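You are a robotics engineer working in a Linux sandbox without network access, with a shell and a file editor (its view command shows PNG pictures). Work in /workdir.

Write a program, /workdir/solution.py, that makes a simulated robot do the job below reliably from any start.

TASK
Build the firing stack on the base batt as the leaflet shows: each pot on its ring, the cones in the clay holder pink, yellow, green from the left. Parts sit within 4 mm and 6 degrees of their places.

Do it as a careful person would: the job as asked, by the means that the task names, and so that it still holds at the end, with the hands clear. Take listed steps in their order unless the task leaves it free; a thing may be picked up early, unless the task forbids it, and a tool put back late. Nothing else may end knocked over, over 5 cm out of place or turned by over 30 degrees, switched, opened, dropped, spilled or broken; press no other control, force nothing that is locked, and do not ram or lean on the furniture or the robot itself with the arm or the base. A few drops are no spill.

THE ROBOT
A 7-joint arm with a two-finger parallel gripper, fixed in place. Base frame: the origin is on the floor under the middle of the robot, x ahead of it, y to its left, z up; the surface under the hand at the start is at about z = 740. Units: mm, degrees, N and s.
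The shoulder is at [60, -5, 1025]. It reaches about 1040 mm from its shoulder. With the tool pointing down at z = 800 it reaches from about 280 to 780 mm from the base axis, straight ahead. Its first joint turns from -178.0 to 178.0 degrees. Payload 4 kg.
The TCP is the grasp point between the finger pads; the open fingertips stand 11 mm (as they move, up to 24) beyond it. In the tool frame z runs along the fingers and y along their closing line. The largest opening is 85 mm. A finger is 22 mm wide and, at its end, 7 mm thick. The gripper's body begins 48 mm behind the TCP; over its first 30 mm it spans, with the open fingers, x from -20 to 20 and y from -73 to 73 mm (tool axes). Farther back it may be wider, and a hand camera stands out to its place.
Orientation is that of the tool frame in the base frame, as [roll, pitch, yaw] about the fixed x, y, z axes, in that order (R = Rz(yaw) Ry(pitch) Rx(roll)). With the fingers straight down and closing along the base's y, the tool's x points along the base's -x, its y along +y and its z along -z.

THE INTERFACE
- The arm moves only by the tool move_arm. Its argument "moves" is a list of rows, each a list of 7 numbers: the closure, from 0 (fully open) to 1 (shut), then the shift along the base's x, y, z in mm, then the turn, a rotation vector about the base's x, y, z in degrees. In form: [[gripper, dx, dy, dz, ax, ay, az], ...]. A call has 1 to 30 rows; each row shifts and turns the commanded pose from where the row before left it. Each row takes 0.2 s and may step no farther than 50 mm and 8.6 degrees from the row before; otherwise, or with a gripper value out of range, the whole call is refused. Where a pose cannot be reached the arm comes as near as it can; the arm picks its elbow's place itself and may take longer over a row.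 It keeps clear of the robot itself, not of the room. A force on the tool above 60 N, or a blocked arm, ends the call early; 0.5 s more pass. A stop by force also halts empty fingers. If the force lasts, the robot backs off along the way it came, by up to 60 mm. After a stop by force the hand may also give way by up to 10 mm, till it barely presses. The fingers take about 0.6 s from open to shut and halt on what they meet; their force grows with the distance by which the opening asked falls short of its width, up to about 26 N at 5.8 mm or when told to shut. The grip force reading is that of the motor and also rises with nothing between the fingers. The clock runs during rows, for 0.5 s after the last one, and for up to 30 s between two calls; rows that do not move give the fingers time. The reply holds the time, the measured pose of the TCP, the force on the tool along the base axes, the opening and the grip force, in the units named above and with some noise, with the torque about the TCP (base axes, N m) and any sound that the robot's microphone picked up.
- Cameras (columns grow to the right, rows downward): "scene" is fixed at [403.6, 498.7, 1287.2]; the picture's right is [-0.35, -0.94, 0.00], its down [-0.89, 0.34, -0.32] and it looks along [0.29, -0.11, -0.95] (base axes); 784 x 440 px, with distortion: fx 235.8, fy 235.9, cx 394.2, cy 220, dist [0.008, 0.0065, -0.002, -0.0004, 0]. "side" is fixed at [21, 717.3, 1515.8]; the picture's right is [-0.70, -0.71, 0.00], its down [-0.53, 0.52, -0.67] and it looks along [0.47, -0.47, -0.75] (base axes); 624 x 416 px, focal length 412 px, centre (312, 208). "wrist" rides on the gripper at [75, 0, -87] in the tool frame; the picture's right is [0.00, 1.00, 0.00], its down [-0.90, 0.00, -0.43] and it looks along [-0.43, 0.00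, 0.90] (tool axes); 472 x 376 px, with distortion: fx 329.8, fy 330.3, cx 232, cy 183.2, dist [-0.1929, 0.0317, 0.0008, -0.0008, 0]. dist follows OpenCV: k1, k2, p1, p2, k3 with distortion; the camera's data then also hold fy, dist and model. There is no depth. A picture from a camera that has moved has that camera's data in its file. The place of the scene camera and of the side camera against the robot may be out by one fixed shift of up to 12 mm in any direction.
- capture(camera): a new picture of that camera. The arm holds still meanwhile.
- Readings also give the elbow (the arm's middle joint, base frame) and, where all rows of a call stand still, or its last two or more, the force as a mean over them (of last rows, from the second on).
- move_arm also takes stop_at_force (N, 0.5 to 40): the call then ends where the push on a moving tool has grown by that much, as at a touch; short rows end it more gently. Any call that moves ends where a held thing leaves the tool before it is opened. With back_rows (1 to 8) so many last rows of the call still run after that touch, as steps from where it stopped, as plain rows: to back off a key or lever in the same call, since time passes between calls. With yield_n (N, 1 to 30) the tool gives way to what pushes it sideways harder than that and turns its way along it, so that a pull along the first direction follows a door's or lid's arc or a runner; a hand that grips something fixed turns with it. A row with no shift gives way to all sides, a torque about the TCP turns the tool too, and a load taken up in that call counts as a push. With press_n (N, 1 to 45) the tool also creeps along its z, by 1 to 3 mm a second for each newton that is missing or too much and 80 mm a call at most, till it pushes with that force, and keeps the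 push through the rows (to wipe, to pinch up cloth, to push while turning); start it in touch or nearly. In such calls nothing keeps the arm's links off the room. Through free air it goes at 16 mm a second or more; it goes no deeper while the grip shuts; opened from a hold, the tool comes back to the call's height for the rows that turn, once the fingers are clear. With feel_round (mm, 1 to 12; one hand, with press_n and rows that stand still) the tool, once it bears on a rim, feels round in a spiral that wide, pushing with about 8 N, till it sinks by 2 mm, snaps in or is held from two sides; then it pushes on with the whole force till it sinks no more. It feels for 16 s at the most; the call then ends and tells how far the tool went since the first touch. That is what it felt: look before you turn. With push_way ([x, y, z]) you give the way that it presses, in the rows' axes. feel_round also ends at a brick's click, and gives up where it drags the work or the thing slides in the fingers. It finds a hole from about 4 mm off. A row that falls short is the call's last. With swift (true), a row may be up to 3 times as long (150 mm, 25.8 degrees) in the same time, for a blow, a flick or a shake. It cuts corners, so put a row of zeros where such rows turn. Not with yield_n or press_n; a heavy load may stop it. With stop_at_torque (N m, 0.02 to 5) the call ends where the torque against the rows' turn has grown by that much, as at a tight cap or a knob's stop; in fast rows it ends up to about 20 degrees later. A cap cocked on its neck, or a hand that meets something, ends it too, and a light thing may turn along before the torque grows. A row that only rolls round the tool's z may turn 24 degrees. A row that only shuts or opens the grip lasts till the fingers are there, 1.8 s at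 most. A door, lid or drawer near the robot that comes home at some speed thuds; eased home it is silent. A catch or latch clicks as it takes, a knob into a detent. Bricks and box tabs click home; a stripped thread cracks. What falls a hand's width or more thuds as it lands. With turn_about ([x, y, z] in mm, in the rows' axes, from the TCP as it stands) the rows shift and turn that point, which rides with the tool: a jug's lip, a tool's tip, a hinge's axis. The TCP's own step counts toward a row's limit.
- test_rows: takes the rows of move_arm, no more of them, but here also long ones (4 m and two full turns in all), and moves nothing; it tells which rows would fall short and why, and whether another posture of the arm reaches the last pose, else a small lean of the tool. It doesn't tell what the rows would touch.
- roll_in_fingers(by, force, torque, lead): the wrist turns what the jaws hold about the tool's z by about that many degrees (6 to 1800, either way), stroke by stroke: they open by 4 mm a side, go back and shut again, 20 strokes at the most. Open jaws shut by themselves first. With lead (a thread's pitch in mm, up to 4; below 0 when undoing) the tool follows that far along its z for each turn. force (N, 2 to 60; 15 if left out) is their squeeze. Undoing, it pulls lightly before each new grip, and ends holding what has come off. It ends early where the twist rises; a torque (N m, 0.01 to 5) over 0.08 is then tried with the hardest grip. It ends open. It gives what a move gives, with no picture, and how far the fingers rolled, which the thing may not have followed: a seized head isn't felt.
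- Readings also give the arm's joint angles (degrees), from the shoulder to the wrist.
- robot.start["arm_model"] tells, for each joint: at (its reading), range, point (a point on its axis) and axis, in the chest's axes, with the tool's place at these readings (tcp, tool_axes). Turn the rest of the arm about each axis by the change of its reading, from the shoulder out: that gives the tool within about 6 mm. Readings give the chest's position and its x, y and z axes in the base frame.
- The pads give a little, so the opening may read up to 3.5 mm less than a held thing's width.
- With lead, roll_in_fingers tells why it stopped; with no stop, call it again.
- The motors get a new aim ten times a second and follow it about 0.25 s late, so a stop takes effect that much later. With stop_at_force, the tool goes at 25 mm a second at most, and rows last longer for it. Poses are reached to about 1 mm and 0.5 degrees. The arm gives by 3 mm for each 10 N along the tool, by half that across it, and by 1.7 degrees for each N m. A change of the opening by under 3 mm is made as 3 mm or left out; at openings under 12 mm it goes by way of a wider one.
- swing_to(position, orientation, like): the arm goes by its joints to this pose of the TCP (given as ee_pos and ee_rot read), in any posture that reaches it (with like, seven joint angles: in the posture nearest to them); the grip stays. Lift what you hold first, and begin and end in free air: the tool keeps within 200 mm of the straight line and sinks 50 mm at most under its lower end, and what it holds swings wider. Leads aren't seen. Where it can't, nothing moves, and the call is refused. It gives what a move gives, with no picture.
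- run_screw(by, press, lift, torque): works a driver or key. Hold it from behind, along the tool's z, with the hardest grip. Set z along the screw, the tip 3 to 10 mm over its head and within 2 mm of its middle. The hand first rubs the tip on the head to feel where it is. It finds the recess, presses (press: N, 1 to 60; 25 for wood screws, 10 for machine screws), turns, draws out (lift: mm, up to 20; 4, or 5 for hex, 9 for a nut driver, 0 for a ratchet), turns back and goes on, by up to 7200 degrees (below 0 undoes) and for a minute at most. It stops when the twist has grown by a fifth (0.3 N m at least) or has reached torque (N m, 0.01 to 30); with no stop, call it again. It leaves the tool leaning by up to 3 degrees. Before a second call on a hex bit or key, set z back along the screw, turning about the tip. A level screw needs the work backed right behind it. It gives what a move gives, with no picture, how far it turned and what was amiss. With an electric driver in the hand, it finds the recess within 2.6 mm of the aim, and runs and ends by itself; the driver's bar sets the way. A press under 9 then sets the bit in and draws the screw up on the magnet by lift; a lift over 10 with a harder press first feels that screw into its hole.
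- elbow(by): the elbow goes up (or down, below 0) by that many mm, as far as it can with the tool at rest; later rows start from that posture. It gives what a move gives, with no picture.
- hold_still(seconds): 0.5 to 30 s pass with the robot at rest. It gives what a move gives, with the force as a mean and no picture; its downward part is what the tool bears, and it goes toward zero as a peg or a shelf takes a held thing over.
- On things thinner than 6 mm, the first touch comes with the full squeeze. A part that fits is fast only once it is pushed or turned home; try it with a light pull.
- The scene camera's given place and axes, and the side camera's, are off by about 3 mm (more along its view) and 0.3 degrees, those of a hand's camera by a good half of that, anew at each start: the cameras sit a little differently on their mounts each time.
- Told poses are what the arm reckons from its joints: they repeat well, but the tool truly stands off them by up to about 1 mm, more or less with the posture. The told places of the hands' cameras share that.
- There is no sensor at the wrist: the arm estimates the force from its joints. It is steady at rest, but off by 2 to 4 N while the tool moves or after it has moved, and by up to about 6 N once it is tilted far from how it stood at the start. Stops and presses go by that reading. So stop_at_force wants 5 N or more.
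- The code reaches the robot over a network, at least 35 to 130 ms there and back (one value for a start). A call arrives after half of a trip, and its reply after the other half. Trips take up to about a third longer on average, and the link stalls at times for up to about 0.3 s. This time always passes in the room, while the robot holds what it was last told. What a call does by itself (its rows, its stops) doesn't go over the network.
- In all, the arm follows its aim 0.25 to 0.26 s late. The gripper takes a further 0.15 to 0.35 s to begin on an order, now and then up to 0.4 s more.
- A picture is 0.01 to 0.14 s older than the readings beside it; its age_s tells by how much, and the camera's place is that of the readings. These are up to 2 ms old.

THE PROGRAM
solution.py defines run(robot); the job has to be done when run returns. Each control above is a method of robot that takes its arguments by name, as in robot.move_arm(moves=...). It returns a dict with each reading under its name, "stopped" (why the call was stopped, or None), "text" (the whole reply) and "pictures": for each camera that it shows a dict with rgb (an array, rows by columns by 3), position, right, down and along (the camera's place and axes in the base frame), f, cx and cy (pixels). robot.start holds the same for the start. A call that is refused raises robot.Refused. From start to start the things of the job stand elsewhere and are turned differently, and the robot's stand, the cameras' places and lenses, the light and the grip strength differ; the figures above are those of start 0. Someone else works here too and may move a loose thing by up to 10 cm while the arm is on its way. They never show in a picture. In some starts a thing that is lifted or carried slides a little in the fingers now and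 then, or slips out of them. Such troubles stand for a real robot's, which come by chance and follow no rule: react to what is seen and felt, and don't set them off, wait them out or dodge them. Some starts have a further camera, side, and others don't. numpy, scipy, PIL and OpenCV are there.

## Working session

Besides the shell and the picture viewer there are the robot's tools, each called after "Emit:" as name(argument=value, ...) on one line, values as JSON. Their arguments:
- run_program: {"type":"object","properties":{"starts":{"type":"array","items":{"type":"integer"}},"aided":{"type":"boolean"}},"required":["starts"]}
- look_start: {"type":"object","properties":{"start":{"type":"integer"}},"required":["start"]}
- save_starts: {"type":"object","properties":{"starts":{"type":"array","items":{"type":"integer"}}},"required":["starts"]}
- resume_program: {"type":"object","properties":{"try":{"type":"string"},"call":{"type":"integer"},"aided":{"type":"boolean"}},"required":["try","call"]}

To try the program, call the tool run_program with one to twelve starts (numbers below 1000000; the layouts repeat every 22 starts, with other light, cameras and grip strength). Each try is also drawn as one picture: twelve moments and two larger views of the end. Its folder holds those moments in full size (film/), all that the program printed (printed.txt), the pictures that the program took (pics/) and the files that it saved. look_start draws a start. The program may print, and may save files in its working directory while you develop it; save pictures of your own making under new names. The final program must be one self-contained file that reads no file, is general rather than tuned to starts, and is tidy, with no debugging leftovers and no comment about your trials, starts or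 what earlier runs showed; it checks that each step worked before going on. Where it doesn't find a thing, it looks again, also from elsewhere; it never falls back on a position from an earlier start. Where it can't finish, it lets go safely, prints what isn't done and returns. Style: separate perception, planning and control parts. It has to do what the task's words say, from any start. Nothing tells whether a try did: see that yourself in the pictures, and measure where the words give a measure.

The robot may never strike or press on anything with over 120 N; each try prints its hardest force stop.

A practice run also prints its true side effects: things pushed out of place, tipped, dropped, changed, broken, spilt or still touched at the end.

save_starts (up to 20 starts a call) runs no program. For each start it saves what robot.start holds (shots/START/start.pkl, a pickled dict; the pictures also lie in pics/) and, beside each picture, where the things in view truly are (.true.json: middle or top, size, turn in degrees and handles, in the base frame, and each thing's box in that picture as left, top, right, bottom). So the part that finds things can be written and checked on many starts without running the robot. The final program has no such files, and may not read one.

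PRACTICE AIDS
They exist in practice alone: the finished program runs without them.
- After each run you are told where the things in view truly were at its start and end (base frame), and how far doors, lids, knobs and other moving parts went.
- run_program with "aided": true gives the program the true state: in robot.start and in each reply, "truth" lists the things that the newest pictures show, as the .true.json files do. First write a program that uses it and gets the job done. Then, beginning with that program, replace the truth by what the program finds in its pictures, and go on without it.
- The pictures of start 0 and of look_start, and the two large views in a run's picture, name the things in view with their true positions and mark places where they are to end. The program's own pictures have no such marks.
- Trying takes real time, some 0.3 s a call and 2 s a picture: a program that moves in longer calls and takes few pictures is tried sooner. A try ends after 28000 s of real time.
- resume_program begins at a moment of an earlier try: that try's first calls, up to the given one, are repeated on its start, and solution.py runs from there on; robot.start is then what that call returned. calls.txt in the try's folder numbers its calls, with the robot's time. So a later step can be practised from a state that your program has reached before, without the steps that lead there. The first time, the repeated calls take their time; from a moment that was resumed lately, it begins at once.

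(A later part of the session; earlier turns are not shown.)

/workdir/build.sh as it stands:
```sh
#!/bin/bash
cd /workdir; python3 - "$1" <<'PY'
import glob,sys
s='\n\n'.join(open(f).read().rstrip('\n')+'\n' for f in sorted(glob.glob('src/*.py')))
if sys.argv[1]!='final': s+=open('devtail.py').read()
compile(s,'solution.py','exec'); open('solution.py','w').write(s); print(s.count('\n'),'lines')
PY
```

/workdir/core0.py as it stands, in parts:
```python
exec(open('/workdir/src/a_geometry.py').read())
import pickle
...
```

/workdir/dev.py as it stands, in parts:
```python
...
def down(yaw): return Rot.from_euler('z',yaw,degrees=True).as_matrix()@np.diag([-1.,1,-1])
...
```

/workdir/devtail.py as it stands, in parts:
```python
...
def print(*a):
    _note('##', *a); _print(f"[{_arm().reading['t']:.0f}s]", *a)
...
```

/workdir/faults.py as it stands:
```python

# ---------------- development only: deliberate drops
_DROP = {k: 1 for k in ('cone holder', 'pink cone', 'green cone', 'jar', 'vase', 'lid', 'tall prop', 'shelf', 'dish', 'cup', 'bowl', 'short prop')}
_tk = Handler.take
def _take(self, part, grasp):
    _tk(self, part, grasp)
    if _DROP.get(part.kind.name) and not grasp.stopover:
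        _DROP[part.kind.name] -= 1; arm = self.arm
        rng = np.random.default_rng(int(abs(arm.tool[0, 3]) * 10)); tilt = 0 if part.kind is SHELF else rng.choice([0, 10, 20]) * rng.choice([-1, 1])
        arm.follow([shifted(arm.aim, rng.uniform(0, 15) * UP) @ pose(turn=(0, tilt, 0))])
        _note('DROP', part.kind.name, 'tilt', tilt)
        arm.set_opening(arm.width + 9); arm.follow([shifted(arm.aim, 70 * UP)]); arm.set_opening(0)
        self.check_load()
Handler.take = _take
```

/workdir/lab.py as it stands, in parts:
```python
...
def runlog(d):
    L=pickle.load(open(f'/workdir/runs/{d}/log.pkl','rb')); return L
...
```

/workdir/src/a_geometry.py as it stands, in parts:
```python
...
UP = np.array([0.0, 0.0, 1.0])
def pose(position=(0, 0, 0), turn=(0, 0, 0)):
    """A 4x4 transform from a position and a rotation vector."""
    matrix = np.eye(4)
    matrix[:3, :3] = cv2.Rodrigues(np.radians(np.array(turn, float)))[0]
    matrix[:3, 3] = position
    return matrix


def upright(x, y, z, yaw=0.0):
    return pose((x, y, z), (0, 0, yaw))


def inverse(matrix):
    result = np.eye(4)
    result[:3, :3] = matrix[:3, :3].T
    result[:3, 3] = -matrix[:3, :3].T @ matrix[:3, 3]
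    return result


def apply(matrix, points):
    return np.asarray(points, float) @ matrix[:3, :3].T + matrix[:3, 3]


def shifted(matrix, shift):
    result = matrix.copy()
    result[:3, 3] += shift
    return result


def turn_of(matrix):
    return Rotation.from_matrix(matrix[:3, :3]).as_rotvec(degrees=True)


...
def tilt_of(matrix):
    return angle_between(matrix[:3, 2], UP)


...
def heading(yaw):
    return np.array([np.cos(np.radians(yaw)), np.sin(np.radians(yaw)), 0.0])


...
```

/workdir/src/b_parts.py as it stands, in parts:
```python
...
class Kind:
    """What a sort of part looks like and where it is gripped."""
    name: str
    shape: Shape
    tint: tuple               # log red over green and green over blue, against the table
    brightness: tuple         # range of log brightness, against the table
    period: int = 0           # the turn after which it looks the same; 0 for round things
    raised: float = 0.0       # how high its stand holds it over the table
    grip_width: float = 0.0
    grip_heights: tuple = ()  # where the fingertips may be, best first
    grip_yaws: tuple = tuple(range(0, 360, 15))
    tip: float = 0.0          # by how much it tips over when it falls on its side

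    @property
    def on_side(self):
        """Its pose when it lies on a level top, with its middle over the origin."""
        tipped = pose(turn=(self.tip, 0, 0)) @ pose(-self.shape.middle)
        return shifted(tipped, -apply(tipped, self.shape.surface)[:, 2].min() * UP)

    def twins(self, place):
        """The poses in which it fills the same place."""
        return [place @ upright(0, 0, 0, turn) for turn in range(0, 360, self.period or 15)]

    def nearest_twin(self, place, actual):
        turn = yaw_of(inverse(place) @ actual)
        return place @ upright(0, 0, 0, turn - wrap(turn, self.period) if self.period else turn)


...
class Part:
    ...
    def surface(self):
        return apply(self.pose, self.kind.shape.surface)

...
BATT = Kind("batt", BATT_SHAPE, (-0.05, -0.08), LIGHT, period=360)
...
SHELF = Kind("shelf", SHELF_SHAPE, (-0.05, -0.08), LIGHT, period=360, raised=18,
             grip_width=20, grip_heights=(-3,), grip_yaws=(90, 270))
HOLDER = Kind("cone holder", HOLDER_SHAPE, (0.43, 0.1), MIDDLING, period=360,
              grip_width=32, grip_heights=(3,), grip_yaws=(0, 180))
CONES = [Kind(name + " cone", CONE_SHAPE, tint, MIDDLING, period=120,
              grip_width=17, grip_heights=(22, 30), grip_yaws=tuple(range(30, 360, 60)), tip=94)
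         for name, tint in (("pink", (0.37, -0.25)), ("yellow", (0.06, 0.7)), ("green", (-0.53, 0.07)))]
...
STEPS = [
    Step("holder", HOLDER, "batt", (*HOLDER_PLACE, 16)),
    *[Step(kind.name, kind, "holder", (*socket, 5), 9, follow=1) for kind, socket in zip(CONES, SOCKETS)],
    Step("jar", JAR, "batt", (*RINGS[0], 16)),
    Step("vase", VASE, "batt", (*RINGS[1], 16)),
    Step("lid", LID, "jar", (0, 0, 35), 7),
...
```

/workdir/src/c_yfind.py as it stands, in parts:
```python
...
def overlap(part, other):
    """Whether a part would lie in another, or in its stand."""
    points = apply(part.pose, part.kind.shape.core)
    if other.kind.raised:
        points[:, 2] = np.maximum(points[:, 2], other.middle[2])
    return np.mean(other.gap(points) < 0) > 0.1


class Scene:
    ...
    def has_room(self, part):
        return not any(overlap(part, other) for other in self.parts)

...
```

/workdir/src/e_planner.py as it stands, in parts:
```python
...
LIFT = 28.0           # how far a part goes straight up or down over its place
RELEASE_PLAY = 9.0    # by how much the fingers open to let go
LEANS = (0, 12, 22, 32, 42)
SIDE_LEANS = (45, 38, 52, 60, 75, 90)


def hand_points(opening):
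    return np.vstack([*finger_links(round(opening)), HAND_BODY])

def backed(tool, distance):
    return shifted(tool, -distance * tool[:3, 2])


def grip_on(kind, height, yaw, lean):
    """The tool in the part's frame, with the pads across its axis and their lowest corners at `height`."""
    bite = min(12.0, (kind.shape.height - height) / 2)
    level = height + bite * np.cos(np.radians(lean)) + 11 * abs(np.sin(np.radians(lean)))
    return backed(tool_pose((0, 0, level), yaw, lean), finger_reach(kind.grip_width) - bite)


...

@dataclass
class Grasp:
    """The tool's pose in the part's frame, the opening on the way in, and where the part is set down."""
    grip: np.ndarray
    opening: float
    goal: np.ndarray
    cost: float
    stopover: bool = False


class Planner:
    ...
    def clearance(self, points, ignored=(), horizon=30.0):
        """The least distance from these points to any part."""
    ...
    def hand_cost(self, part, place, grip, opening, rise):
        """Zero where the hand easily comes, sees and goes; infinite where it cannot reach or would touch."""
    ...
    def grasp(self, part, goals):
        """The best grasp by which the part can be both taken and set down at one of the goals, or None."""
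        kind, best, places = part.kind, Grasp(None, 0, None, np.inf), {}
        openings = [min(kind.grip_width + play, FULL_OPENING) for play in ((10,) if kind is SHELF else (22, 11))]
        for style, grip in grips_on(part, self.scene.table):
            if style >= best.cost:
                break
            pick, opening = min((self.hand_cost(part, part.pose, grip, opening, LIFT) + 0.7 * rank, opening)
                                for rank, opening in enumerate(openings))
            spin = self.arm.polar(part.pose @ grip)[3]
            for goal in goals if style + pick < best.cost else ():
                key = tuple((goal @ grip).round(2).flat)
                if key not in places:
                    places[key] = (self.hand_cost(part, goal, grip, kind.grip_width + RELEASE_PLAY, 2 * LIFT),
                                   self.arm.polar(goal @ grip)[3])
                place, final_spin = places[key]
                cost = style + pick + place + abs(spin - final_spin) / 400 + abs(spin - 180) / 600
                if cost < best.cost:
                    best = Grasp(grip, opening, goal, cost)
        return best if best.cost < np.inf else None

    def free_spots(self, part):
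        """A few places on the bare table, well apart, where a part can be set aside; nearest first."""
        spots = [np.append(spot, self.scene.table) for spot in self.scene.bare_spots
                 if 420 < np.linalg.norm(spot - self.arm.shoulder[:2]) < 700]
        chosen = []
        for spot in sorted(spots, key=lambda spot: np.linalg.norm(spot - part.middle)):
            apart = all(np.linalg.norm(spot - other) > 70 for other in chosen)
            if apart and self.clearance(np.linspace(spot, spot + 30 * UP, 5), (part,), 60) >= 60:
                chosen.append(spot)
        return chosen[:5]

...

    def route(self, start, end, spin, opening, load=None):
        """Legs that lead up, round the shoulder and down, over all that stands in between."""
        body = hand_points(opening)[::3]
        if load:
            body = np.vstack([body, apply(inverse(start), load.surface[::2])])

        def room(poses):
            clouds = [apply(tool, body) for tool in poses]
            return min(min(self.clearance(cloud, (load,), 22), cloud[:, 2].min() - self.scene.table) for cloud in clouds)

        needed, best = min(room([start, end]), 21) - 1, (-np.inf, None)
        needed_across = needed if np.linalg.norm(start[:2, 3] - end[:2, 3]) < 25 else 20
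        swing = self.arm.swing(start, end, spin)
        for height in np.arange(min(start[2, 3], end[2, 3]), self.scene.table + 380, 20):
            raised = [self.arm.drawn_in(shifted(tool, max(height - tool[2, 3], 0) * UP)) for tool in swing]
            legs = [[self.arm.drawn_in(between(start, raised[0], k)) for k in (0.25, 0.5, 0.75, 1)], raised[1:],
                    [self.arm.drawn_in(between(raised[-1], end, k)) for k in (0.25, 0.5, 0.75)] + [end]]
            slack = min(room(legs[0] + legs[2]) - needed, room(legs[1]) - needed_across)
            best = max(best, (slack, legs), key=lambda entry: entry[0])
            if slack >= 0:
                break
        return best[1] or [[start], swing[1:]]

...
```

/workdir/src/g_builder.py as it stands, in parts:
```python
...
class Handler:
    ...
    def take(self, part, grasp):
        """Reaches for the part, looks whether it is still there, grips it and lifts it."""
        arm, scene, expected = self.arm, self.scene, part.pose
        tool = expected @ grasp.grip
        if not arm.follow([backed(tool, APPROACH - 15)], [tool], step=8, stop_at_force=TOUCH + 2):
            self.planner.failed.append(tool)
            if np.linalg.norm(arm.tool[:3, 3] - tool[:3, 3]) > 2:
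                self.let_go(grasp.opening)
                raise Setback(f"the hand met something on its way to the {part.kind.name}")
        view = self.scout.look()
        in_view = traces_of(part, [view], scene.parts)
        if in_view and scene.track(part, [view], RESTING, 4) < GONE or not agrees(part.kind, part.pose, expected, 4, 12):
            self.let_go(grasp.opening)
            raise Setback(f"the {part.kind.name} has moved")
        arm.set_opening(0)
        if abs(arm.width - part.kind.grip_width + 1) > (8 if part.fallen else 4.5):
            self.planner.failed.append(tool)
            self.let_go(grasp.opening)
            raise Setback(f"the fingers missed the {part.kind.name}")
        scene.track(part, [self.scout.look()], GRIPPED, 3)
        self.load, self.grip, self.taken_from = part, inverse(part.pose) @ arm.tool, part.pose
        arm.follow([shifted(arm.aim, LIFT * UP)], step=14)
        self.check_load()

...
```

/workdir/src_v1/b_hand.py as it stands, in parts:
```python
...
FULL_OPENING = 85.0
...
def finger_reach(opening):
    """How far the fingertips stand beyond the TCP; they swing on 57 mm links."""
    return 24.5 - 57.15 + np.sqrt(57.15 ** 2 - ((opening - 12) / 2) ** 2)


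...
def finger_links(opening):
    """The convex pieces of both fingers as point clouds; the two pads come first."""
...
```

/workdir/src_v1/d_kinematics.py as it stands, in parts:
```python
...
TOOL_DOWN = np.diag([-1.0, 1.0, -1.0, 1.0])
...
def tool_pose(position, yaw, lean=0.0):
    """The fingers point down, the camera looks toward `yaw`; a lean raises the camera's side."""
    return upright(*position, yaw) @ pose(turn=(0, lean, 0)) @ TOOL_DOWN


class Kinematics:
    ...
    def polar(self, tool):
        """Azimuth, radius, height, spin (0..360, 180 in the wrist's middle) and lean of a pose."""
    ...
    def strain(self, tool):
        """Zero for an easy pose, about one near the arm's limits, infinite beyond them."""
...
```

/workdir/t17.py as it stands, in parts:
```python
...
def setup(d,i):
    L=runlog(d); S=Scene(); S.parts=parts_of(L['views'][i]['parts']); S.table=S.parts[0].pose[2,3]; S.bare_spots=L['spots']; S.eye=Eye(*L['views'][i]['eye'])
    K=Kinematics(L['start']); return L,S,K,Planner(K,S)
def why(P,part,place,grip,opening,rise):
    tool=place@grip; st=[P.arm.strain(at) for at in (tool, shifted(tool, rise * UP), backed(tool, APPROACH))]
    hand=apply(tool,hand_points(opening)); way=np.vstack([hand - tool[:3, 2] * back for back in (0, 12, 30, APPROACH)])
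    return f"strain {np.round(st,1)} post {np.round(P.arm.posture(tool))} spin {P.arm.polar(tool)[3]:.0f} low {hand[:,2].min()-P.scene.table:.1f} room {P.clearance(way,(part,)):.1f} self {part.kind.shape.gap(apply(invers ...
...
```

```bash
cd /workdir; cp -r src src_v2; python3 - <<'PY'
import re
p='src/e_planner.py'; s=open(p).read()
a=s.index('def grip_on('); b=s.index('@dataclass\nclass Grasp')
s=s[:a]+'''def grip_on(kind, height, yaw, lean, roll=0.0):
    """The tool in the part's frame, with the pads across its axis and their lowest corners at `height`."""
    bite = min(12.0, (kind.shape.height - height) / 2)
    tool = tool_pose((0, 0, 0), yaw, lean) @ pose(turn=(roll, 0, 0))
    tool = backed(tool, finger_reach(kind.grip_width) - bite)
    return shifted(tool, (height - apply(tool, pad_points(kind.grip_width))[:, 2].min()) * UP)


def standing_grips(kind):
    ways = itertools.product(enumerate(kind.grip_heights), kind.grip_yaws, LEANS, kind.grip_rolls)
    for (rank, height), yaw, lean, roll in ways:
        yield 0.8 * rank + (lean / 25) ** 2 + (roll / 5) ** 2, grip_on(kind, height, yaw, lean, roll), kind.grip_width


def lying_grips(part):
    """A round part is taken by its sides, with the fingertips just off the ground."""
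    kind, ground = part.kind, part.surface[:, 2].min() + 2.5
    for (rank, share), lean, side in itertools.product(enumerate((0.55, 0.4, 0.7)), SIDE_LEANS, (1, -1)):
        grip = tool_pose((0, 0, share * kind.shape.height), 90 * side, lean * side)
        tool = part.pose @ grip
        lack = max(ground - apply(tool, pad_points(kind.grip_width))[:, 2].min(), 0)
        yield 0.4 * rank + abs(lean - 45) / 30, backed(grip, lack / max(-tool[2, 2], 0.1)), kind.grip_width


def lying_cone_grips(kind):
    """Pads slide off a lying cone's slopes, so it is taken by its two ends, or by a tip that juts out."""
    length = kind.shape.height
    for side in (1, -1):
        from_above = backed(tool_pose((0, 0, length / 2), 90, 90), finger_reach(length) + 0.3)
        yield 0.0, from_above @ pose(turn=(0, 0, 90 * side)), length
        for lean in SIDE_LEANS:
            yield abs(lean - 45) / 30, grip_on(kind, length / 2 + 4, 90 * side, lean * side), 13.0


def grips_on(part):
    """The grips on a part that come from above, as (cost of the style, grip, width), plainest first."""
    kind = part.kind
    grips = standing_grips(kind) if not part.fallen else lying_cone_grips(kind) if kind in CONES else lying_grips(part)
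    return sorted((entry for entry in grips if (part.pose @ entry[1])[2, 2] < -0.4), key=lambda entry: entry[0])


'''+s[b:]
s=s.replace('''def backed(tool''','''def pad_points(opening):
    return np.vstack(finger_links(round(opening))[:2])


def backed(tool''')
s=s.replace('''    """The tool's pose in the part's frame, the opening on the way in, and where the part is set down."""
    grip: np.ndarray
    opening: float
    goal: np.ndarray
''','''    grip: np.ndarray  # the tool's pose in the part's frame
    width: float      # of the part between the pads
    opening: float    # of the fingers on their way in
    goal: np.ndarray  # where the part is set down
''')
s=s.replace('''        kind, best, places = part.kind, Grasp(None, 0, None, np.inf), {}
        openings = [min(kind.grip_width + play, FULL_OPENING) for play in ((10,) if kind is SHELF else (22, 11))]
        for style, grip in grips_on(part, self.scene.table):
            if style >= best.cost:
                break
''','''        best, places = Grasp(None, 0, 0, None, np.inf), {}
        for style, grip, width in grips_on(part):
            if style >= best.cost:
                break
            openings = [min(width + play, FULL_OPENING) for play in ((10,) if part.kind is SHELF else (22, 11))]
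''')
s=s.replace("kind.grip_width + RELEASE_PLAY, 2 * LIFT)","width + RELEASE_PLAY, 2 * LIFT)").replace("Grasp(grip, opening, goal, cost)","Grasp(grip, width, opening, goal, cost)")
a=s.index('    def free_spots('); b=s.index('    def route(')
s=s[:a]+'''    def rests_on_table(self, part, attitude):
        """For a few free spots of the table, nearest first, the poses of a part in this attitude."""
        spots = [np.append(spot, self.scene.table) for spot in self.scene.bare_spots
                 if 420 < np.linalg.norm(spot - self.arm.shoulder[:2]) < 700]
        chosen = []
        for spot in sorted(spots, key=lambda spot: np.linalg.norm(spot - part.middle)):
            apart = len(chosen) < 5 and all(np.linalg.norm(spot - other) > 70 for other in chosen)
            if apart and self.clearance(np.linspace(spot, spot + 30 * UP, 5), (part,), 60) >= 60:
                chosen.append(spot)
        return [[upright(*spot, yaw) @ attitude for yaw in range(0, 360, 15)] for spot in chosen]

    def rests_on_ledges(self, part):
        """For each free stretch of the batt's rim, the pose in which a lying part's tip juts out over it."""
        rests = [Part(part.kind, batt.pose @ upright(*ledge) @ part.kind.on_side)
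                 for batt in self.scene.parts if batt.kind is BATT for ledge in LEDGES]
        return [[rest.pose] for rest in rests if self.scene.has_room(rest)]

    def stopover(self, part, places, onward):
        """The best grasp that sets the part aside at one of the places, from where `onward` finds a next grasp."""
        options = []
        for rests in places:
            alike = not part.kind.period and tilt_of(rests[0]) < 1
            following = [onward(Part(part.kind, rest)) for rest in rests[:1 if alike else None]]
            costs = np.resize([grasp.cost if grasp else np.inf for grasp in following], len(rests))
            grasp = self.grasp(part, [rest for rest, cost in zip(rests, costs) if cost < costs.min() + 1.5])
            if grasp:
                options.append(replace(grasp, cost=grasp.cost + costs.min(), stopover=True))
                if options[-1].cost < 12:
                    break
        return min(options, key=lambda option: option.cost, default=None)

    def clearing_move(self, part, goal):
        """The grasp that stands a part on the table, from where it can later go to its goal."""
        places = self.rests_on_table(part, np.eye(4))
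        return self.stopover(part, places, lambda rested: self.grasp(rested, part.kind.twins(goal)))

    def turning_move(self, part):
        """The grasp that lays a fallen part down where it can be stood up."""
        places = self.rests_on_ledges(part) if part.kind in CONES else self.rests_on_table(part, part.kind.on_side)
        standing = [rest for rests in self.rests_on_table(part, np.eye(4))[:2] for rest in rests[::2]]
        return self.stopover(part, places, lambda rested: self.grasp(rested, standing))

    def next_move(self, part, goal):
        """The grasp that brings a part to its goal; failing that, one that stands it up or turns it aside."""
        grasp = None if part.fallen else self.grasp(part, part.kind.twins(goal))
        if not grasp and part.kind is not SHELF:
            grasp = self.clearing_move(part, goal)
        if not grasp and part.fallen:
            grasp = self.turning_move(part)
        return grasp

'''+s[b:]
s=s.replace("SIDE_LEANS = (45, 38, 52, 60, 75, 90)\n","SIDE_LEANS = (45, 38, 52, 60, 75, 90)\nLEDGES = [(-100, 10, 16, -90), (100, 10, 16, 90), (-50, 75, 16, 180), (50, 75, 16, 180),\n          (-100, 50, 16, -90), (100, 50, 16, 90)]\n")
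open(p,'w').write(s)
p='src/b_parts.py'; s=open(p).read()
s=s.replace("    tip: float = 0.0 ","    grip_rolls: tuple = (0,)  # sideways leans, for a part that cannot be gripped from just any side\n    tip: float = 0.0 ")
s=s.replace("grip_heights=(3,), grip_yaws=(0, 180))","grip_heights=(3,), grip_yaws=(0, 180), grip_rolls=(0, 7, -7, 13, -13))")
open(p,'w').write(s)
p='src/g_builder.py'; s=open(p).read()
s=s.replace("abs(arm.width - part.kind.grip_width + 1)","abs(arm.width - grasp.width + 1)")
open(p,'w').write(s)
PY
cat > t18.py <<'PY'
from t17 import *
L,S,K,P=setup('017_start23',20)
for r,yaw in [((179,-708),-169),((200,-730),-169),((200,-745),-150),((210,-770),-169)]:
    h=Part(HOLDER,upright(*r,740,yaw)); S.parts=[p for p in S.parts if p.kind is not HOLDER]+[h]
    t=time.time(); g=P.next_move(h,S.parts[0].pose@pose(STEPS[0].on_batt)); print(r,g and (round(g.cost,1),g.stopover,turn_of(inverse(TOOL_DOWN)@g.grip).round()),round(time.time()-t,1))
# lying cones in many layouts
rng=np.random.default_rng(0)
for d in sorted(glob.glob('runs/015_*'))+sorted(glob.glob('runs/014_*')):
    d=d.split('/')[1]; L=runlog(d); i=[t['view'] for t in L['tracks'] if t['kind']=='pink cone' and t['by']=='approach'][0]
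    L,S,K,P=setup(d,i); out=[]
    for k,kind in enumerate(CONES):
        c=[p for p in S.parts if p.kind is kind][0]; p0=c.pose; goal=S.parts[0].pose@pose(STEPS[1+k].on_batt)
        for rep in range(2):
            yaw=rng.uniform(0,360); c.pose=upright(*(p0[:3,3]+30*heading(yaw-90))[:2],S.table,yaw)@kind.on_side; seq=[]; t=time.time()
            for _ in range(4):
                g=P.next_move(c,goal)
                if not g: seq.append('NONE'); break
                seq.append(f'{g.width:.0f}:{g.cost:.0f}'); c.pose=g.goal
                if not g.stopover: break
            out.append('>'.join(seq)+f'({time.time()-t:.0f}s)')
        c.pose=p0
    print(d,*out)
PY
timeout 550 python3 t18.py
```

```text
(no output)
```

```bash
cd /workdir; nproc; timeout 200 python3 -u t18.py
```

```text
2
(179, -708) (np.float64(5.0), False, array([-7.,  0.,  0.])) 0.2
(200, -730) (np.float64(5.5), False, array([-7.,  0.,  0.])) 0.2
(200, -745) (np.float64(6.6), False, array([-19.,  11., 178.])) 0.1
(210, -770) (np.float64(11.1), False, array([-13.,   0.,   0.])) 0.1
015_start1 58:12>13:5>17:0(11s) NONE(11s) 58:7>13:5>17:0(11s) 58:7>13:5>17:0(11s) NONE(10s) NONE(11s)
015_start12 NONE(9s) NONE(9s) 58:8>13:3>17:0(9s) NONE(8s) 58:8>13:3>17:0(10s) 58:9>13:3>17:0(10s)
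015_start13 58:6>13:3>17:0(10s) 58:5>13:3>17:0(10s) NONE(8s) NONE(8s) 58:7>13:3>17:0(9s) 58:7>13:3>17:0(10s)
```

```bash
cd /workdir; cat > t19.py <<'PY'
from t17 import *
rng=np.random.default_rng(0)
for d in sorted(glob.glob('runs/015_*'))+sorted(glob.glob('runs/014_*')):
    d=d.split('/')[1]; L=runlog(d); i=[t['view'] for t in L['tracks'] if t['kind']=='pink cone' and t['by']=='approach'][0]
    L,S,K,P=setup(d,i); out=[]
    for k,kind in enumerate(CONES):
        c=[p for p in S.parts if p.kind is kind][0]; p0=c.pose; goal=S.parts[0].pose@pose(STEPS[1+k].on_batt); row=''
        for yaw in range(0,360,20):
            c.pose=upright(*(p0[:3,3]+30*heading(yaw-90))[:2],S.table,yaw)@kind.on_side
            if not S.has_room(Part(kind,c.pose)) and any(overlap(c,o) for o in S.parts if o is not c): row+='o'; continue
            gs=[g for g in grips_on(c) if g[2]>50]
            cost=min(P.hand_cost(c,c.pose,g[1],69,LIFT) for g in gs)
            st=min(max(K.strain(at) for at in (c.pose@g[1],backed(c.pose@g[1],65))) for g in gs)
            row+='.' if cost<np.inf else 'R' if st==np.inf else 'C'
        c.pose=p0; out.append(f'{K.polar(tool_pose(p0[:3,3],0))[1]:.0f} {row}')
    print(d,*out)
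PY
timeout 500 python3 -u t19.py
```

```text
015_start1 703 oooooooooooooooooo 527 ..CCCCCCCC..C.CCC. 721 oooooooooooooooooo
015_start12 608 ..CCCCCC..CCooooC. 682 C..RRRRRR..C...CCC 682 ...RRRRRRC...CC.oo
015_start13 564 .....oooCCCooCC... 626 oooooooooooooooooo 687 RRRRRRR....CC.....
015_start14 623 .......CCCC.CCCC.. 703 RRRRRRCCCCCCC..RRR 752 RRRRRRRRCCC.CRRRRR
015_start15 674 .RRRRR.CCCC...C... 701 RRRRRRRRCCoooC.CC. 758 RRRRRRRRRRooCCCCRR
015_start16 761 RRRRRRRRRRR.CCRRRR 746 RRRRRRRRRR..C..RRR 700 RRRRRRRRCCoCCCC...
015_start17 604 oooooooooooooooooo 610 oooooooooooooooooo 605 oooooooooooooooooo
015_start18 643 oooooooooooooooooo 667 oooooooooooooooooo 701 RRRRRC.CCC.....RRR
015_start19 659 oC....RR.....Coooo 535 CoooCCC.CCooooCCCC 692 CC...RRRRRRR.CCooo
015_start9 760 RRRRRRRRRooCRRRRRR 835 RRRRRRRRRRRRRRRRRR 702 oooooooooooooooooo
014_start0 597 C......CC......Coo 620 oooooooooooooooooo 695 ..RRRRRRRR........
014_start8 586 ......CCCCCooCC... 689 .RRRRRoooCC...ooo. 772 RRRRRRRRRRoooRRRRR
```

```bash
cd /workdir; python3 - <<'PY'
p='src/e_planner.py'; s=open(p).read()
a=s.index('def lying_cone_grips('); b=s.index('def grips_on(')
s=s[:a]+'''def lying_cone_grips(kind):
    """Pads slide off a lying cone's slopes, so it is taken by its two ends, or by a tip that juts out."""
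    length = kind.shape.height
    for side in (1, -1):
        for lean in (0, 20, -20, 40, -40):
            from_above = tool_pose((0, -0.3, length / 2), 90, 90) @ pose(turn=(0, 0, 90 * side))
            corner = pose((11 * np.sign(lean), 0, -finger_reach(length)))
            yield (lean / 25) ** 2, from_above @ pose(turn=(0, lean, 0)) @ corner, length
        for lean in SIDE_LEANS:
            yield abs(lean - 45) / 30, grip_on(kind, length / 2 + 4, 90 * side, lean * side), 13.0


'''+s[b:]
open(p,'w').write(s)
PY
cat > t20.py <<'PY'
from t17 import *
d='015_start14'; L=runlog(d); i=[t['view'] for t in L['tracks'] if t['kind']=='pink cone' and t['by']=='approach'][0]
L,S,K,P=setup(d,i); kind=CONES[0]; c=[p for p in S.parts if p.kind is kind][0]; p0=c.pose
for yaw in (0,160,260):
    c.pose=upright(*(p0[:3,3]+30*heading(yaw-90))[:2],S.table,yaw)@kind.on_side
    print(yaw,[(o.kind.name,round(np.linalg.norm(o.middle-c.middle))) for o in S.parts if np.linalg.norm(o.middle-c.middle)<130])
    for g in grips_on(c):
        if g[2]>50: print(round(g[0],1),why(P,c,c.pose,g[1],69,LIFT))
PY
python3 t20.py;  timeout 500 python3 -u t19.py
```

```text
0 [('pink cone', 0)]
0.0 strain [0. 0. 0.] post [677.  71. -99.] spin 81 low 3.8 room 30.0 self 5.5
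0.0 strain [0. 0. 0.] post [677.  71.  81.] spin 261 low 3.8 room 30.0 self 5.5
0.6 strain [0.2 0.2 0.7] post [ 698.   81. -111.] spin 82 low 3.7 room 30.0 self 5.5
0.6 strain [0. 0. 0.] post [667.  69. -82.] spin 80 low 3.7 room 30.0 self 5.5
0.6 strain [0. 0. 0.] post [667.  69.  98.] spin 260 low 3.7 room 30.0 self 5.5
0.6 strain [0.2 0.2 0.7] post [698.  81.  69.] spin 262 low 3.7 room 10.5 self 5.5
2.6 strain [inf inf inf] post [ 730.  101. -113.] spin 82 low 3.2 room 11.7 self 5.5
2.6 strain [0. 0. 0.] post [671.  75. -67.] spin 80 low 3.2 room -3.4 self 5.5
2.6 strain [0. 0. 0.] post [671.  75. 113.] spin 260 low 3.2 room 21.2 self 5.5
2.6 strain [inf inf inf] post [730. 101.  67.] spin 262 low 3.2 room -2.2 self 5.5
160 [('batt', 125), ('pink cone', 0)]
0.0 strain [0. 0. 0.] post [580.  46.  56.] spin 239 low 3.8 room -5.7 self 5.5
0.0 strain [0.2 0.2 0.2] post [ 580.   46. -124.] spin 59 low 3.8 room -5.7 self 5.5
0.6 strain [0. 0. 0.] post [533.  34.  94.] spin 239 low 3.7 room -5.1 self 5.5
0.6 strain [0. 0. 0.] post [639.  69.  41.] spin 239 low 3.7 room -6.5 self 5.5
0.6 strain [0.7 0.6 0.6] post [ 639.   69. -139.] spin 59 low 3.7 room -6.5 self 5.5
0.6 strain [0.1 0.1 0.1] post [533.  34. -86.] spin 59 low 3.7 room -5.1 self 5.5
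2.6 strain [0.6 0.4 0.4] post [506.  42. 138.] spin 241 low 3.2 room -5.9 self 5.5
2.6 strain [0.6 0.6 inf] post [710.  99.  40.] spin 237 low 3.2 room -5.9 self 5.5
2.6 strain [1.3 1.3 inf] post [ 710.   99. -140.] spin 57 low 3.2 room -5.9 self 5.5
2.6 strain [0.1 0.1 0. ] post [506.  42. -42.] spin 61 low 3.2 room -5.9 self 5.5
260 [('pink cone', 0)]
0.0 strain [inf inf inf] post [609.  53. 168.] spin 343 low 3.8 room -3.9 self 5.5
0.0 strain [0. 0. 0.] post [609.  53. -12.] spin 163 low 3.8 room -3.9 self 5.5
0.6 strain [inf inf inf] post [708.  93. 169.] spin 344 low 3.7 room -4.0 self 5.5
0.6 strain [inf inf inf] post [511.  18. 154.] spin 343 low 3.7 room -4.0 self 5.5
0.6 strain [0.4 0.2 0.1] post [511.  18. -26.] spin 163 low 3.7 room -4.0 self 5.5
0.6 strain [0.5 0.5 inf] post [708.  93. -11.] spin 164 low 3.7 room -4.0 self 5.5
2.6 strain [inf inf inf] post [807. 127. 166.] spin 345 low 3.2 room -3.9 self 5.5
2.6 strain [inf inf inf] post [417. -23.   8.] spin 342 low 3.2 room -3.9 self 5.5
2.6 strain [inf inf inf] post [ 417.  -23. -172.] spin 162 low 3.2 room -3.9 self 5.5
2.6 strain [inf inf inf] post [807. 127. -14.] spin 165 low 3.2 room -3.9 self 5.5
015_start1 703 oooooooooooooooooo 527 ..CCCCCCCC.....CC. 721 oooooooooooooooooo
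015_start12 608 ..CCCCCC...CooooC. 682 C..C.R.....C...CCC 682 ...CCR..CC...CC.oo
015_start13 564 .....ooo.CCooCC... 626 oooooooooooooooooo 687 ...R.......C......
015_start14 623 ........CCC.CCCC.. 703 .RCC...CCCCC...... 752 RRR...C..C..C.....
015_start15 674 ...RCC.CCC....C... 701 CCCRR....CoooC.CC. 758 ...RRR..CCooCCCC..
015_start16 761 ..RRR...C...CCC... 746 ..RRRC......C..C.. 700 ..CRR...CCo.CCC...
015_start17 604 oooooooooooooooooo 610 oooooooooooooooooo 605 oooooooooooooooooo
015_start18 643 oooooooooooooooooo 667 oooooooooooooooooo 701 RRC.CC.CCC........
015_start19 659 oC.....R.....Coooo 535 CoooCCC.CCooooCCCC 692 CC.....RR....CCooo
015_start9 760 RRR....CCoo....... 835 RRRRR.....RR.....R 702 oooooooooooooooooo
014_start0 597 .......CC......Coo 620 oooooooooooooooooo 695 .....RR...........
014_start8 586 ......C..CCooCC... 689 ...RRCoooCC...ooo. 772 ..RRRR..CCoooCC...
```

```bash
cd /workdir; ./build.sh; sed -i "s/^_DROP = .*/_DROP = {k: 1 for k in ('pink cone', 'jar', 'vase', 'lid', 'tall prop', 'shelf', 'dish', 'cup', 'bowl', 'short prop')}/" faults.py; cat faults.py >> solution.py
```

```text
1762 lines
```

Emit:
run_program(starts=[50,23], aided=true)

```text
start 50: the program crashed; ended at 1154 s after 651 calls; force stops 0; side effects: none; picture: runs/019_start50/film.png
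truly, at the start (base frame, mm): base batt middle [520.0, -210.0, 752.0], turned -141.0 degrees; tall kiln prop middle [487.0, -55.0, 787.0], turned 41.0 degrees; tall kiln prop middle [676.0, 35.0, 787.0], turned -109.0 degrees; tall kiln prop middle [681.0, 113.0, 787.0], turned -78.0 degrees; short kiln prop middle [378.0, -179.0, 773.0], turned 180.0 degrees; short kiln prop middle [347.0, -261.0, 773.0], turned 60.0 degrees; short kiln prop middle [207.0, -304.0, 773.0], turned 158.0 degrees; slotted shelf middle [787.0, -73.0, 762.0], turned -148.0 degrees; slotted shelf middle [323.0, -471.0, 762.0], turned -137.0 degrees; cone holder middle [502.0, -414.0, 747.0], turned -131.0 degrees; firing cone middle [584.0, -383.0, 769.0], turned -71.0 degrees; firing cone middle [724.0, -319.0, 769.0], turned 50.0 degrees; firing cone middle [639.0, -400.0, 769.0], turned -170.0 degrees; salt jar middle [616.0, 63.0, 761.0], turned -135.0 degrees; salt jar lid middle [597.0, -53.0, 753.0], turned -135.0 degrees; bud vase middle [397.0, -315.0, 773.0], turned -135.0 degrees
truly, at the end (base frame, mm): base batt middle [517.0, -210.0, 752.0], turned -141.0 degrees; tall kiln prop middle [416.0, -218.0, 803.0], turned 19.0 degrees; tall kiln prop middle [553.0, -255.0, 803.0], turned -144.0 degrees; tall kiln prop middle [545.0, -115.0, 803.0], turned -102.0 degrees; short kiln prop middle [378.0, -179.0, 773.0], turned 180.0 degrees; short kiln prop middle [347.0, -261.0, 773.0], turned 60.0 degrees; short kiln prop middle [207.0, -304.0, 773.0], turned 158.0 degrees; slotted shelf middle [787.0, -73.0, 762.0], turned -148.0 degrees; slotted shelf middle [323.0, -471.0, 762.0], turned -137.0 degrees; cone holder middle [487.0, -173.0, 763.0], turned -141.0 degrees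; firing cone middle [506.0, -152.0, 790.0], turned 99.0 degrees; firing cone middle [482.0, -171.0, 790.0], turned 99.0 degrees; firing cone middle [464.0, -192.0, 790.0], turned -141.0 degrees; salt jar middle [585.0, -188.0, 777.0], turned -140.0 degrees; salt jar lid middle [584.0, -187.0, 804.0], turned -156.0 degrees; bud vase middle [481.0, -270.0, 789.0], turned -126.0 degrees
 line 1737, in g
    t = _time.process_time(); r = f(self, *a, **k); _note(name, show(self, r, *a), f'[{_time.process_time() - t:.0f}s cpu]' if _time.process_time() - t > 6 else ''); return r
                                  ~^^^^^^^^^^^^^^^
  File "solution.py", line 1613, in build
    grasp = self.approach(step, self.scout.planner.next_move)
  File "solution.py", line 1598, in approach
    return self.handler.approach(part, self.place_of(step), plan, neighbours)
           ~~~~~~~~~~~~~~~~~~~~~^^^^^^^^^^^^^^^^^^^^^^^^^^^^^^^^^^^^^^^^^^^^^
  File "solution.py", line 1412, in approach
    raise Setback(f"the {part.kind.name} was not found")
<run_path>.Setback: the cone holder was not found

During handling of the above exception, another exception occurred:

Traceback (most recent call last):
  File "solution.py", line 1757, in run
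    _run(robot)
    ~~~~^^^^^^^
  File "solution.py", line 1687, in run
    builder.run()
    ~~~~~~~~~~~^^
  File "solution.py", line 1681, in run
    self.inspect()
    ~~~~~~~~~~~~^^
  File "solution.py", line 1737, in g
    t = _time.process_time(); r = f(self, *a, **k); _note(name, show(self, r, *a), f'[{_time.process_time() - t:.0f}s cpu]' if _time.process_time() - t > 6 else ''); return r
                                  ~^^^^^^^^^^^^^^^
  File "solution.py", line 1655, in inspect
    if self.scene.track_together(self.stack, views):
       ~~~~~~~~~~~~~~~~~~~~~~~~~^^^^^^^^^^^^^^^^^^^
  File "solution.py", line 1724, in _ttrack
    _note('  stack', 'ok' if ok else 'LOST', f"s{_LOG['last']:.2f} d", _f(p[:3, 3] - p0[:3, 3]), _f(turn_of(p @ inverse(p0)))); return ok
                                                                                                    ~~~~~~~^^^^^^^^^^^^^^^^^
  File "solution.py", line 53, in turn_of
    return Rotation.from_matrix(matrix[:3, :3]).as_rotvec(degrees=True)
           ~~~~~~~~~~~~~~~~~~~~^^^^^^^^^^^^^^^^
  File "scipy/spatial/transform/_rotation.pyx", line 1143, in scipy.spatial.transform._rotation.Rotation.from_matrix
ValueError: Non-positive determinant (left-handed or null coordinate frame) in rotation matrix 0: [[ 7.81271345e+00  9.00473654e+00 -1.46408783e-01]
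 [-5.26932847e+00 -6.07329471e+00  9.87462133e-02]
 [-1.15731283e-01 -1.33388967e-01  2.16878276e-03]].

start 23: the program ran to its end; ended at 1261 s after 718 calls; force stops 0; side effects: none; picture: runs/019_start23/film.png
truly, at the start (base frame, mm): base batt middle [229.0, -507.0, 752.0], turned 170.0 degrees; tall kiln prop middle [442.0, -457.0, 787.0], turned 65.0 degrees; tall kiln prop middle [229.0, -354.0, 787.0], turned 24.0 degrees; tall kiln prop middle [279.0, -368.0, 787.0], turned 81.0 degrees; short kiln prop middle [406.0, -353.0, 773.0], turned -2.0 degrees; short kiln prop middle [-49.0, -387.0, 773.0], turned 56.0 degrees; short kiln prop middle [174.0, -360.0, 773.0], turned -17.0 degrees; slotted shelf middle [505.0, -615.0, 762.0], turned 180.0 degrees; slotted shelf middle [-5.0, -639.0, 762.0], turned 175.0 degrees; cone holder middle [177.0, -648.0, 747.0], turned 178.0 degrees; firing cone middle [283.0, -668.0, 769.0], turned 172.0 degrees; firing cone middle [379.0, -421.0, 769.0], turned -81.0 degrees; firing cone middle [323.0, -673.0, 769.0], turned 172.0 degrees; salt jar middle [472.0, -384.0, 761.0], turned 140.0 degrees; salt jar lid middle [598.0, -443.0, 753.0], turned 141.0 degrees; bud vase middle [-52.0, -490.0, 773.0], turned -161.0 degrees
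truly, at the end (base frame, mm): base batt middle [229.0, -507.0, 752.0], turned 170.0 degrees; tall kiln prop middle [156.0, -437.0, 803.0], turned 39.0 degrees; tall kiln prop middle [320.0, -465.0, 803.0], turned 32.0 degrees; tall kiln prop middle [218.0, -563.0, 803.0], turned 71.0 degrees; short kiln prop middle [406.0, -353.0, 773.0], turned -2.0 degrees; short kiln prop middle [-49.0, -387.0, 773.0], turned 56.0 degrees; short kiln prop middle [174.0, -360.0, 773.0], turned -17.0 degrees; slotted shelf middle [505.0, -615.0, 762.0], turned 180.0 degrees; slotted shelf middle [-5.0, -639.0, 762.0], turned 175.0 degrees; cone holder middle [237.0, -459.0, 763.0], turned 170.0 degrees; firing cone middle [266.0, -459.0, 790.0], turned 50.0 degrees; firing cone middle [240.0, -455.0, 790.0], turned -70.0 degrees; firing cone middle [210.0, -450.0, 790.0], turned -70.0 degrees; salt jar middle [289.0, -543.0, 777.0], turned 112.0 degrees; salt jar lid middle [290.0, -543.0, 804.0], turned 115.0 degrees; bud vase middle [159.0, -519.0, 789.0], turned -142.0 degrees
[97s] pink cone: the pink cone slipped out of the fingers
[336s] jar: the jar slipped out of the fingers
[409s] vase: the vase slipped out of the fingers
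[480s] lid: the lid slipped out of the fingers
[551s] left tall prop: the tall prop slipped out of the fingers
[728s] lower shelf: the shelf slipped out of the fingers
[737s] green cone: out of place
[737s] pink cone: out of place
[762s] right tall prop: out of place
[762s] green cone: out of place
[762s] pink cone: out of place
[795s] right tall prop: the stack is not where it was
[970s] back tall prop: out of place
[970s] left tall prop: out of place
[970s] lid: out of place
[970s] vase: out of place
[970s] jar: out of place
[970s] holder: out of place
[970s] holder: no grasp suits the pink cone
[1007s] green cone: out of place
[1007s] yellow cone: out of place
[1007s] pink cone: out of place
[1007s] holder: no grasp suits the cone holder
[1088s] holder: the cone holder was not found
[1142s] holder: the cone holder was not found
[1202s] holder: the cone holder was not found
[1250s] holder: the cone holder was not found
[1261s] Not done: holder, pink cone, yellow cone, green cone, jar, vase, lid, left tall prop, right tall prop, back tall prop, lower shelf, dish, cup, bowl, left short prop, right short prop, back short prop, top shelf.
```

```bash
cd /workdir; python3 - <<'PY'
p='src/a_geometry.py'; s=open(p).read()
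a=s.index('def inverse('); b=s.index('def apply(')
s=s[:a]+'''def inverse(matrix):
    return np.linalg.inv(matrix)


'''+s[b:]
open(p,'w').write(s)
PY
grep -v "stack ok\|track sight\|track locate\|is_amiss False\|track is_amiss.* ok" runs/019_start50/notes.txt | sed -n '8,125p' | cut -c1-170
```

```text
  77.5 v20  seat True 
  80.7 v21    track build cone holder ok s0.94 d (-0.0 -0.4 0.0) (0.1 -0.1 -0.2)
  80.7 v21  build holder (0.2 0.5 0.3)(0.1 -0.3 -0.3) 
  83.4 v22    track approach pink cone ok s0.83 d (-1.0 -0.1 0.1) (-0.0 -0.0 -0.4)
  87.5 v23    track take pink cone ok s0.69 d (-0.4 0.2 0.2) (0.0 -0.0 0.2)
  88.9 v24    track take pink cone ok s0.60 d (0.4 -0.3 0.0) (0.1 -0.2 -2.1)
  90.6 v24  take pink cone w 16.0 cost 0.2 lean 0 polar (-36 647 815 235) q (-54 67 -51 53 48 77 32) 
  91.7 v24  DROP pink cone tilt 0
  98.9 v24  ## pink cone: the pink cone slipped out of the fingers
 107.1 v26  inspect open 17 
 115.7 v29  search pink cone [('(567 -388 746)', 94), ('(567 -388 746)', 94), ('(524 -394 746)', 94)] 
 125.8 v31    track verify pink cone ok s0.69 d (0.0 0.5 0.3) (-0.0 0.0 0.7)
 125.8 v31    track verify pink cone ok s0.81 d (0.3 -0.4 1.3) (-0.2 1.8 -0.4)
 125.8 v31  find_again True pink cone (567.1 -388.3 748.0) tilt 92 
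 125.8 v31  stopover pink cone None [13s cpu]
 125.8 v31  stopover pink cone (np.float64(6.4), '(582 -174 762)') 
 140.9 v32    track approach pink cone ok s0.79 d (-0.2 -0.3 -0.0) (-0.0 -0.0 0.4)
 144.8 v33    track take pink cone ok s0.82 d (-0.5 0.4 -0.0) (-0.0 -0.0 0.7)
 147.1 v34    track take pink cone ok s0.75 d (-0.6 -0.6 0.0) (-0.1 -0.1 -1.8)
 148.8 v34  take pink cone w 57.9 cost 6.4 lean 90 polar (-40 621 794 144) q (-54 59 -29 65 26 61 -51) STOPOVER 
 160.9 v35    move STOP stopped in row 12: the force on the tool changed left (0.2 -0.7 -14.2) F (0.4 0.7 0.4) w 57.9 
 163.7 v36    track set_aside pink cone ok s0.85 d (-0.4 -0.9 0.1) (-0.0 -0.0 0.5)
 163.7 v36  set_aside (582 -174 762) tilt 94 
 163.7 v36  stopover pink cone (np.float64(5.1), '(570 -460 740)') 
 170.1 v37    track approach pink cone ok s0.89 d (1.3 0.2 -0.1) (0.0 -0.0 0.2)
 174.1 v38    track take pink cone ok s0.81 d (-0.3 -0.1 -0.2) (0.0 -0.0 -0.1)
 175.7 v39    track take pink cone ok s0.79 d (-0.1 0.1 -0.1) (0.0 -0.3 -0.6)
 177.5 v39  take pink cone w 13.1 cost 5.1 lean 75 polar (-14 580 800 233) q (-22 67 -42 55 49 88 24) STOPOVER 
 186.9 v40    move STOP stopped in row 13: the force on the tool changed left (-0.1 -0.1 -12.7) F (0.0 -0.1 1.2) w 13.1 
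 189.9 v41    track set_aside pink cone ok s0.91 d (0.1 -0.7 0.0) (0.0 0.1 0.0)
 189.9 v41  set_aside (570 -460 740) tilt 0 
 194.3 v42    track approach pink cone ok s0.55 d (0.7 1.0 0.0) (-0.0 -0.0 0.6)
 198.4 v43    track take pink cone ok s0.73 d (-0.5 -0.0 0.1) (-0.1 0.0 -0.4)
 199.8 v44    track take pink cone ok s0.56 d (-0.1 -1.1 0.0) (-0.6 0.1 -2.7)
 201.5 v44  take pink cone w 15.7 cost 0.4 lean 12 polar (-42 684 817 192) q (-59 60 -37 62 36 55 -6) 
 209.6 v46    move STOP stopped in row 13: the force on the tool changed left (-0.5 -0.4 -6.7) F (0.9 0.8 0.7) w 15.7 
 209.6 v47  seat True 
 212.8 v48    track build pink cone ok s0.86 d (-0.5 -0.3 -0.0) (-0.2 -0.1 -0.4)
 212.8 v48  build pink cone (0.8 -0.3 0.8)(-0.0 -0.2 -0.1) [22s cpu]
 217.0 v49    track approach yellow cone ok s0.74 d (-1.4 0.8 0.0) (0.0 -0.0 -0.8)
 221.0 v50    track take yellow cone ok s0.79 d (-0.5 -0.4 0.1) (-0.0 -0.0 0.0)
 222.4 v51    track take yellow cone ok s0.73 d (0.4 0.5 0.0) (-0.1 -0.5 1.4)
 224.2 v51  take yellow cone w 15.7 cost 1.1 lean 12 polar (-26 736 816 226) q (-42 73 -52 36 42 73 36) 
 233.6 v53    move STOP stopped in row 13: the force on the tool changed left (-0.0 0.5 -6.2) F (0.1 -0.1 0.9) w 15.7 
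 233.6 v54  seat True 
 236.9 v55    track build yellow cone ok s0.94 d (0.0 -0.0 0.2) (0.4 -0.6 -0.4)
 236.9 v55  build yellow cone (-1.0 0.1 0.5)(-0.3 0.3 -0.5) 
 240.6 v56    track approach green cone ok s0.85 d (-0.8 -1.7 0.0) (0.0 -0.0 0.3)
 244.6 v57    track take green cone ok s0.75 d (-0.4 0.1 0.2) (0.0 -0.0 -0.3)
 245.9 v58    track take green cone ok s0.57 d (1.2 -0.3 0.0) (-0.1 -0.5 -1.4)
 247.7 v58  take green cone w 15.7 cost 1.4 lean 12 polar (-35 703 816 254) q (-53 74 -56 38 42 78 64) 
 257.1 v60    move STOP stopped in row 13: the force on the tool changed left (-0.5 0.6 -6.1) F (0.6 -0.8 1.2) w 15.7 
 257.1 v61  seat True 
 260.3 v62    track build green cone ok s0.91 d (-0.2 0.6 0.2) (0.6 -0.3 -1.1)
 260.3 v62  build green cone (0.8 -0.7 0.1)(-0.4 -1.4 -1.9) 
 264.7 v63    track approach jar ok s0.88 d (-0.7 -0.2 0.3) (0.0 -0.0 -0.1)
 268.7 v64    track take jar ok s0.76 d (-0.0 -0.3 0.4) (-0.0 0.0 -0.1)
 270.8 v65    track take jar ok s0.67 d (0.2 0.1 0.1) (-0.2 0.0 -0.0)
 272.6 v65  take jar w 49.9 cost 0.0 lean 0 polar (6 560 801 174) q (-13 54 -36 80 34 58 -31) 
 274.0 v65  DROP jar tilt 10
 280.8 v65  ## jar: the jar slipped out of the fingers
 290.6 v67  inspect open 14 
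 299.9 v70  search jar [('(712 296 766)', 90)] 
 310.8 v72    track verify jar LOST s0.05 d (0.0 0.0 0.0) (0.0 0.0 0.0)
 310.8 v72    track verify jar LOST s0.03 d (0.0 0.0 0.0) (0.0 0.0 0.0)
 347.5 v84  search jar [('(639 63 740)', 0), ('(564 -898 766)', 90), ('(1067 165 766)', 90)] [7s cpu]
 360.9 v86    track verify jar ok s0.88 d (0.1 -0.1 0.4) (0.0 -0.0 -0.0)
 360.9 v86    track verify jar ok s0.90 d (0.3 0.0 0.3) (0.1 -0.4 -0.0)
 360.9 v86  find_again True jar (638.6 63.4 740.6) tilt 0 [12s cpu]
 364.3 v87    track approach jar ok s0.92 d (-0.3 0.0 0.1) (0.0 0.0 -0.0)
 368.4 v88    track take jar ok s0.71 d (-0.2 -0.1 0.3) (-0.0 0.0 -0.0)
 370.3 v89    track take jar ok s0.66 d (0.0 -0.5 -0.0) (-0.2 0.0 0.0)
 372.1 v89  take jar w 51.8 cost 0.3 lean 12 polar (6 580 804 174) q (-12 49 -34 90 42 41 -40) 
 380.4 v91    move STOP stopped in row 8: the force on the tool changed  left (-0.6 0.2 -6.9) F (-0.2 -0.4 -0.1) w 51.8 
 380.4 v92  seat True 
 383.6 v93    track build jar ok s0.88 d (0.2 -0.4 -0.0) (-0.3 -0.3 0.0)
 383.6 v93  build jar (1.1 -0.1 1.1)(-0.1 -0.5 -0.0) [14s cpu]
 387.2 v94    track approach vase ok s0.70 d (0.6 0.5 0.2) (-0.0 -0.0 -0.1)
 391.2 v95    track take vase ok s0.64 d (0.3 0.1 0.1) (-0.0 -0.0 -0.1)
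 393.0 v96    track take vase ok s0.60 d (0.1 -0.0 0.0) (-0.0 -0.1 -0.0)
 394.9 v96  take vase w 49.9 cost 0.0 lean 0 polar (-43 461 813 178) q (-62 41 -29 101 27 45 -26) 
 396.6 v96  DROP vase tilt -20
 403.3 v96  ## vase: the vase slipped out of the fingers
 411.9 v98  inspect open 13 
 421.2 v101 search vase [('(386 -303 740)', 0), ('(364 -313 765)', 90), ('(366 -288 765)', 90)] 
 432.1 v103   track verify vase ok s0.75 d (0.1 0.1 0.6) (-0.0 -0.0 0.0)
 432.1 v103   track verify vase ok s0.80 d (0.2 -0.1 0.8) (-0.1 -0.1 0.0)
 432.1 v103 find_again True vase (385.6 -302.7 740.9) tilt 0 
 435.4 v104   track approach vase ok s0.70 d (-0.1 0.3 0.1) (-0.0 -0.0 0.1)
 439.4 v105   track take vase ok s0.66 d (-0.0 -0.2 -0.0) (-0.0 0.0 -0.2)
 441.3 v106   track take vase ok s0.56 d (-0.1 -0.2 -0.0) (-0.1 0.0 -0.0)
 443.1 v106 take vase w 49.9 cost 0.0 lean 0 polar (-43 445 812 178) q (-63 40 -30 104 28 43 -28) 
 448.7 v108   move STOP stopped in row 7: the force on the tool changed  left (-0.1 0.1 -7.5) F (-0.9 0.7 1.1) w 49.9 
 448.7 v109 seat True 
 451.9 v110   track build vase ok s0.71 d (0.2 -0.2 -0.2) (-0.2 -0.2 -0.0)
 451.9 v110 build vase (0.2 -0.1 1.4)(-0.1 -0.2 -0.0) [6s cpu]
 455.9 v111   track approach lid ok s0.63 d (0.3 0.6 0.0) (-0.0 0.0 -0.0)
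 459.9 v112   track take lid ok s0.66 d (0.2 -0.1 0.2) (-0.0 -0.0 -0.0)
 461.3 v113   track take lid ok s0.66 d (-0.1 0.1 0.1) (-0.0 0.0 -0.0)
 463.0 v113 take lid w 17.6 cost 1.6 lean 0 polar (-6 539 806 186) q (-25 52 -36 84 34 56 -20) 
 464.5 v113 DROP lid tilt 10
 471.1 v113 ## lid: the lid slipped out of the fingers
 480.8 v115 inspect open 12 
 489.6 v118 search lid [('(606 -53 740)', 0)] 
 496.6 v120   track verify lid ok s0.58 d (-0.1 -0.2 0.4) (-0.0 0.0 0.0)
 496.6 v120   track verify lid ok s0.69 d (0.1 0.1 1.6) (-0.1 -0.2 0.0)
 496.6 v120 find_again True lid (605.6 -52.9 741.8) tilt 0 
 500.5 v121   track approach lid ok s0.59 d (0.0 -0.1 -0.2) (0.0 -0.0 0.2)
 504.5 v122   track take lid ok s0.72 d (0.2 0.1 -0.2) (0.0 -0.0 0.3)
 506.1 v123   track take lid ok s0.67 d (-0.1 -0.1 -0.1) (0.0 0.1 0.0)
 507.9 v123 take lid w 17.6 cost 1.6 lean 0 polar (-6 548 807 186) q (-27 54 -41 82 38 58 -22) 
 515.9 v125   move STOP stopped in row 12: the force on the tool changed left (0.3 -0.4 -6.4) F (0.0 -0.4 0.4) w 17.6 
 515.9 v126 seat True 
 519.4 v127   track build lid ok s0.62 d (0.3 0.0 0.3) (-0.2 -0.1 -0.0)
 519.4 v127 build lid (-0.2 0.3 0.7)(0.0 0.1 -0.0) 
 523.4 v128   track approach tall prop ok s0.80 d (0.1 -0.4 0.1) (-0.0 -0.0 -0.1)
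 527.5 v129   track take tall prop ok s0.75 d (0.1 0.1 0.3) (-0.0 -0.0 -0.0)
 529.4 v130   track take tall prop ok s0.73 d (0.3 -0.0 0.0) (0.2 -0.2 0.0)
```

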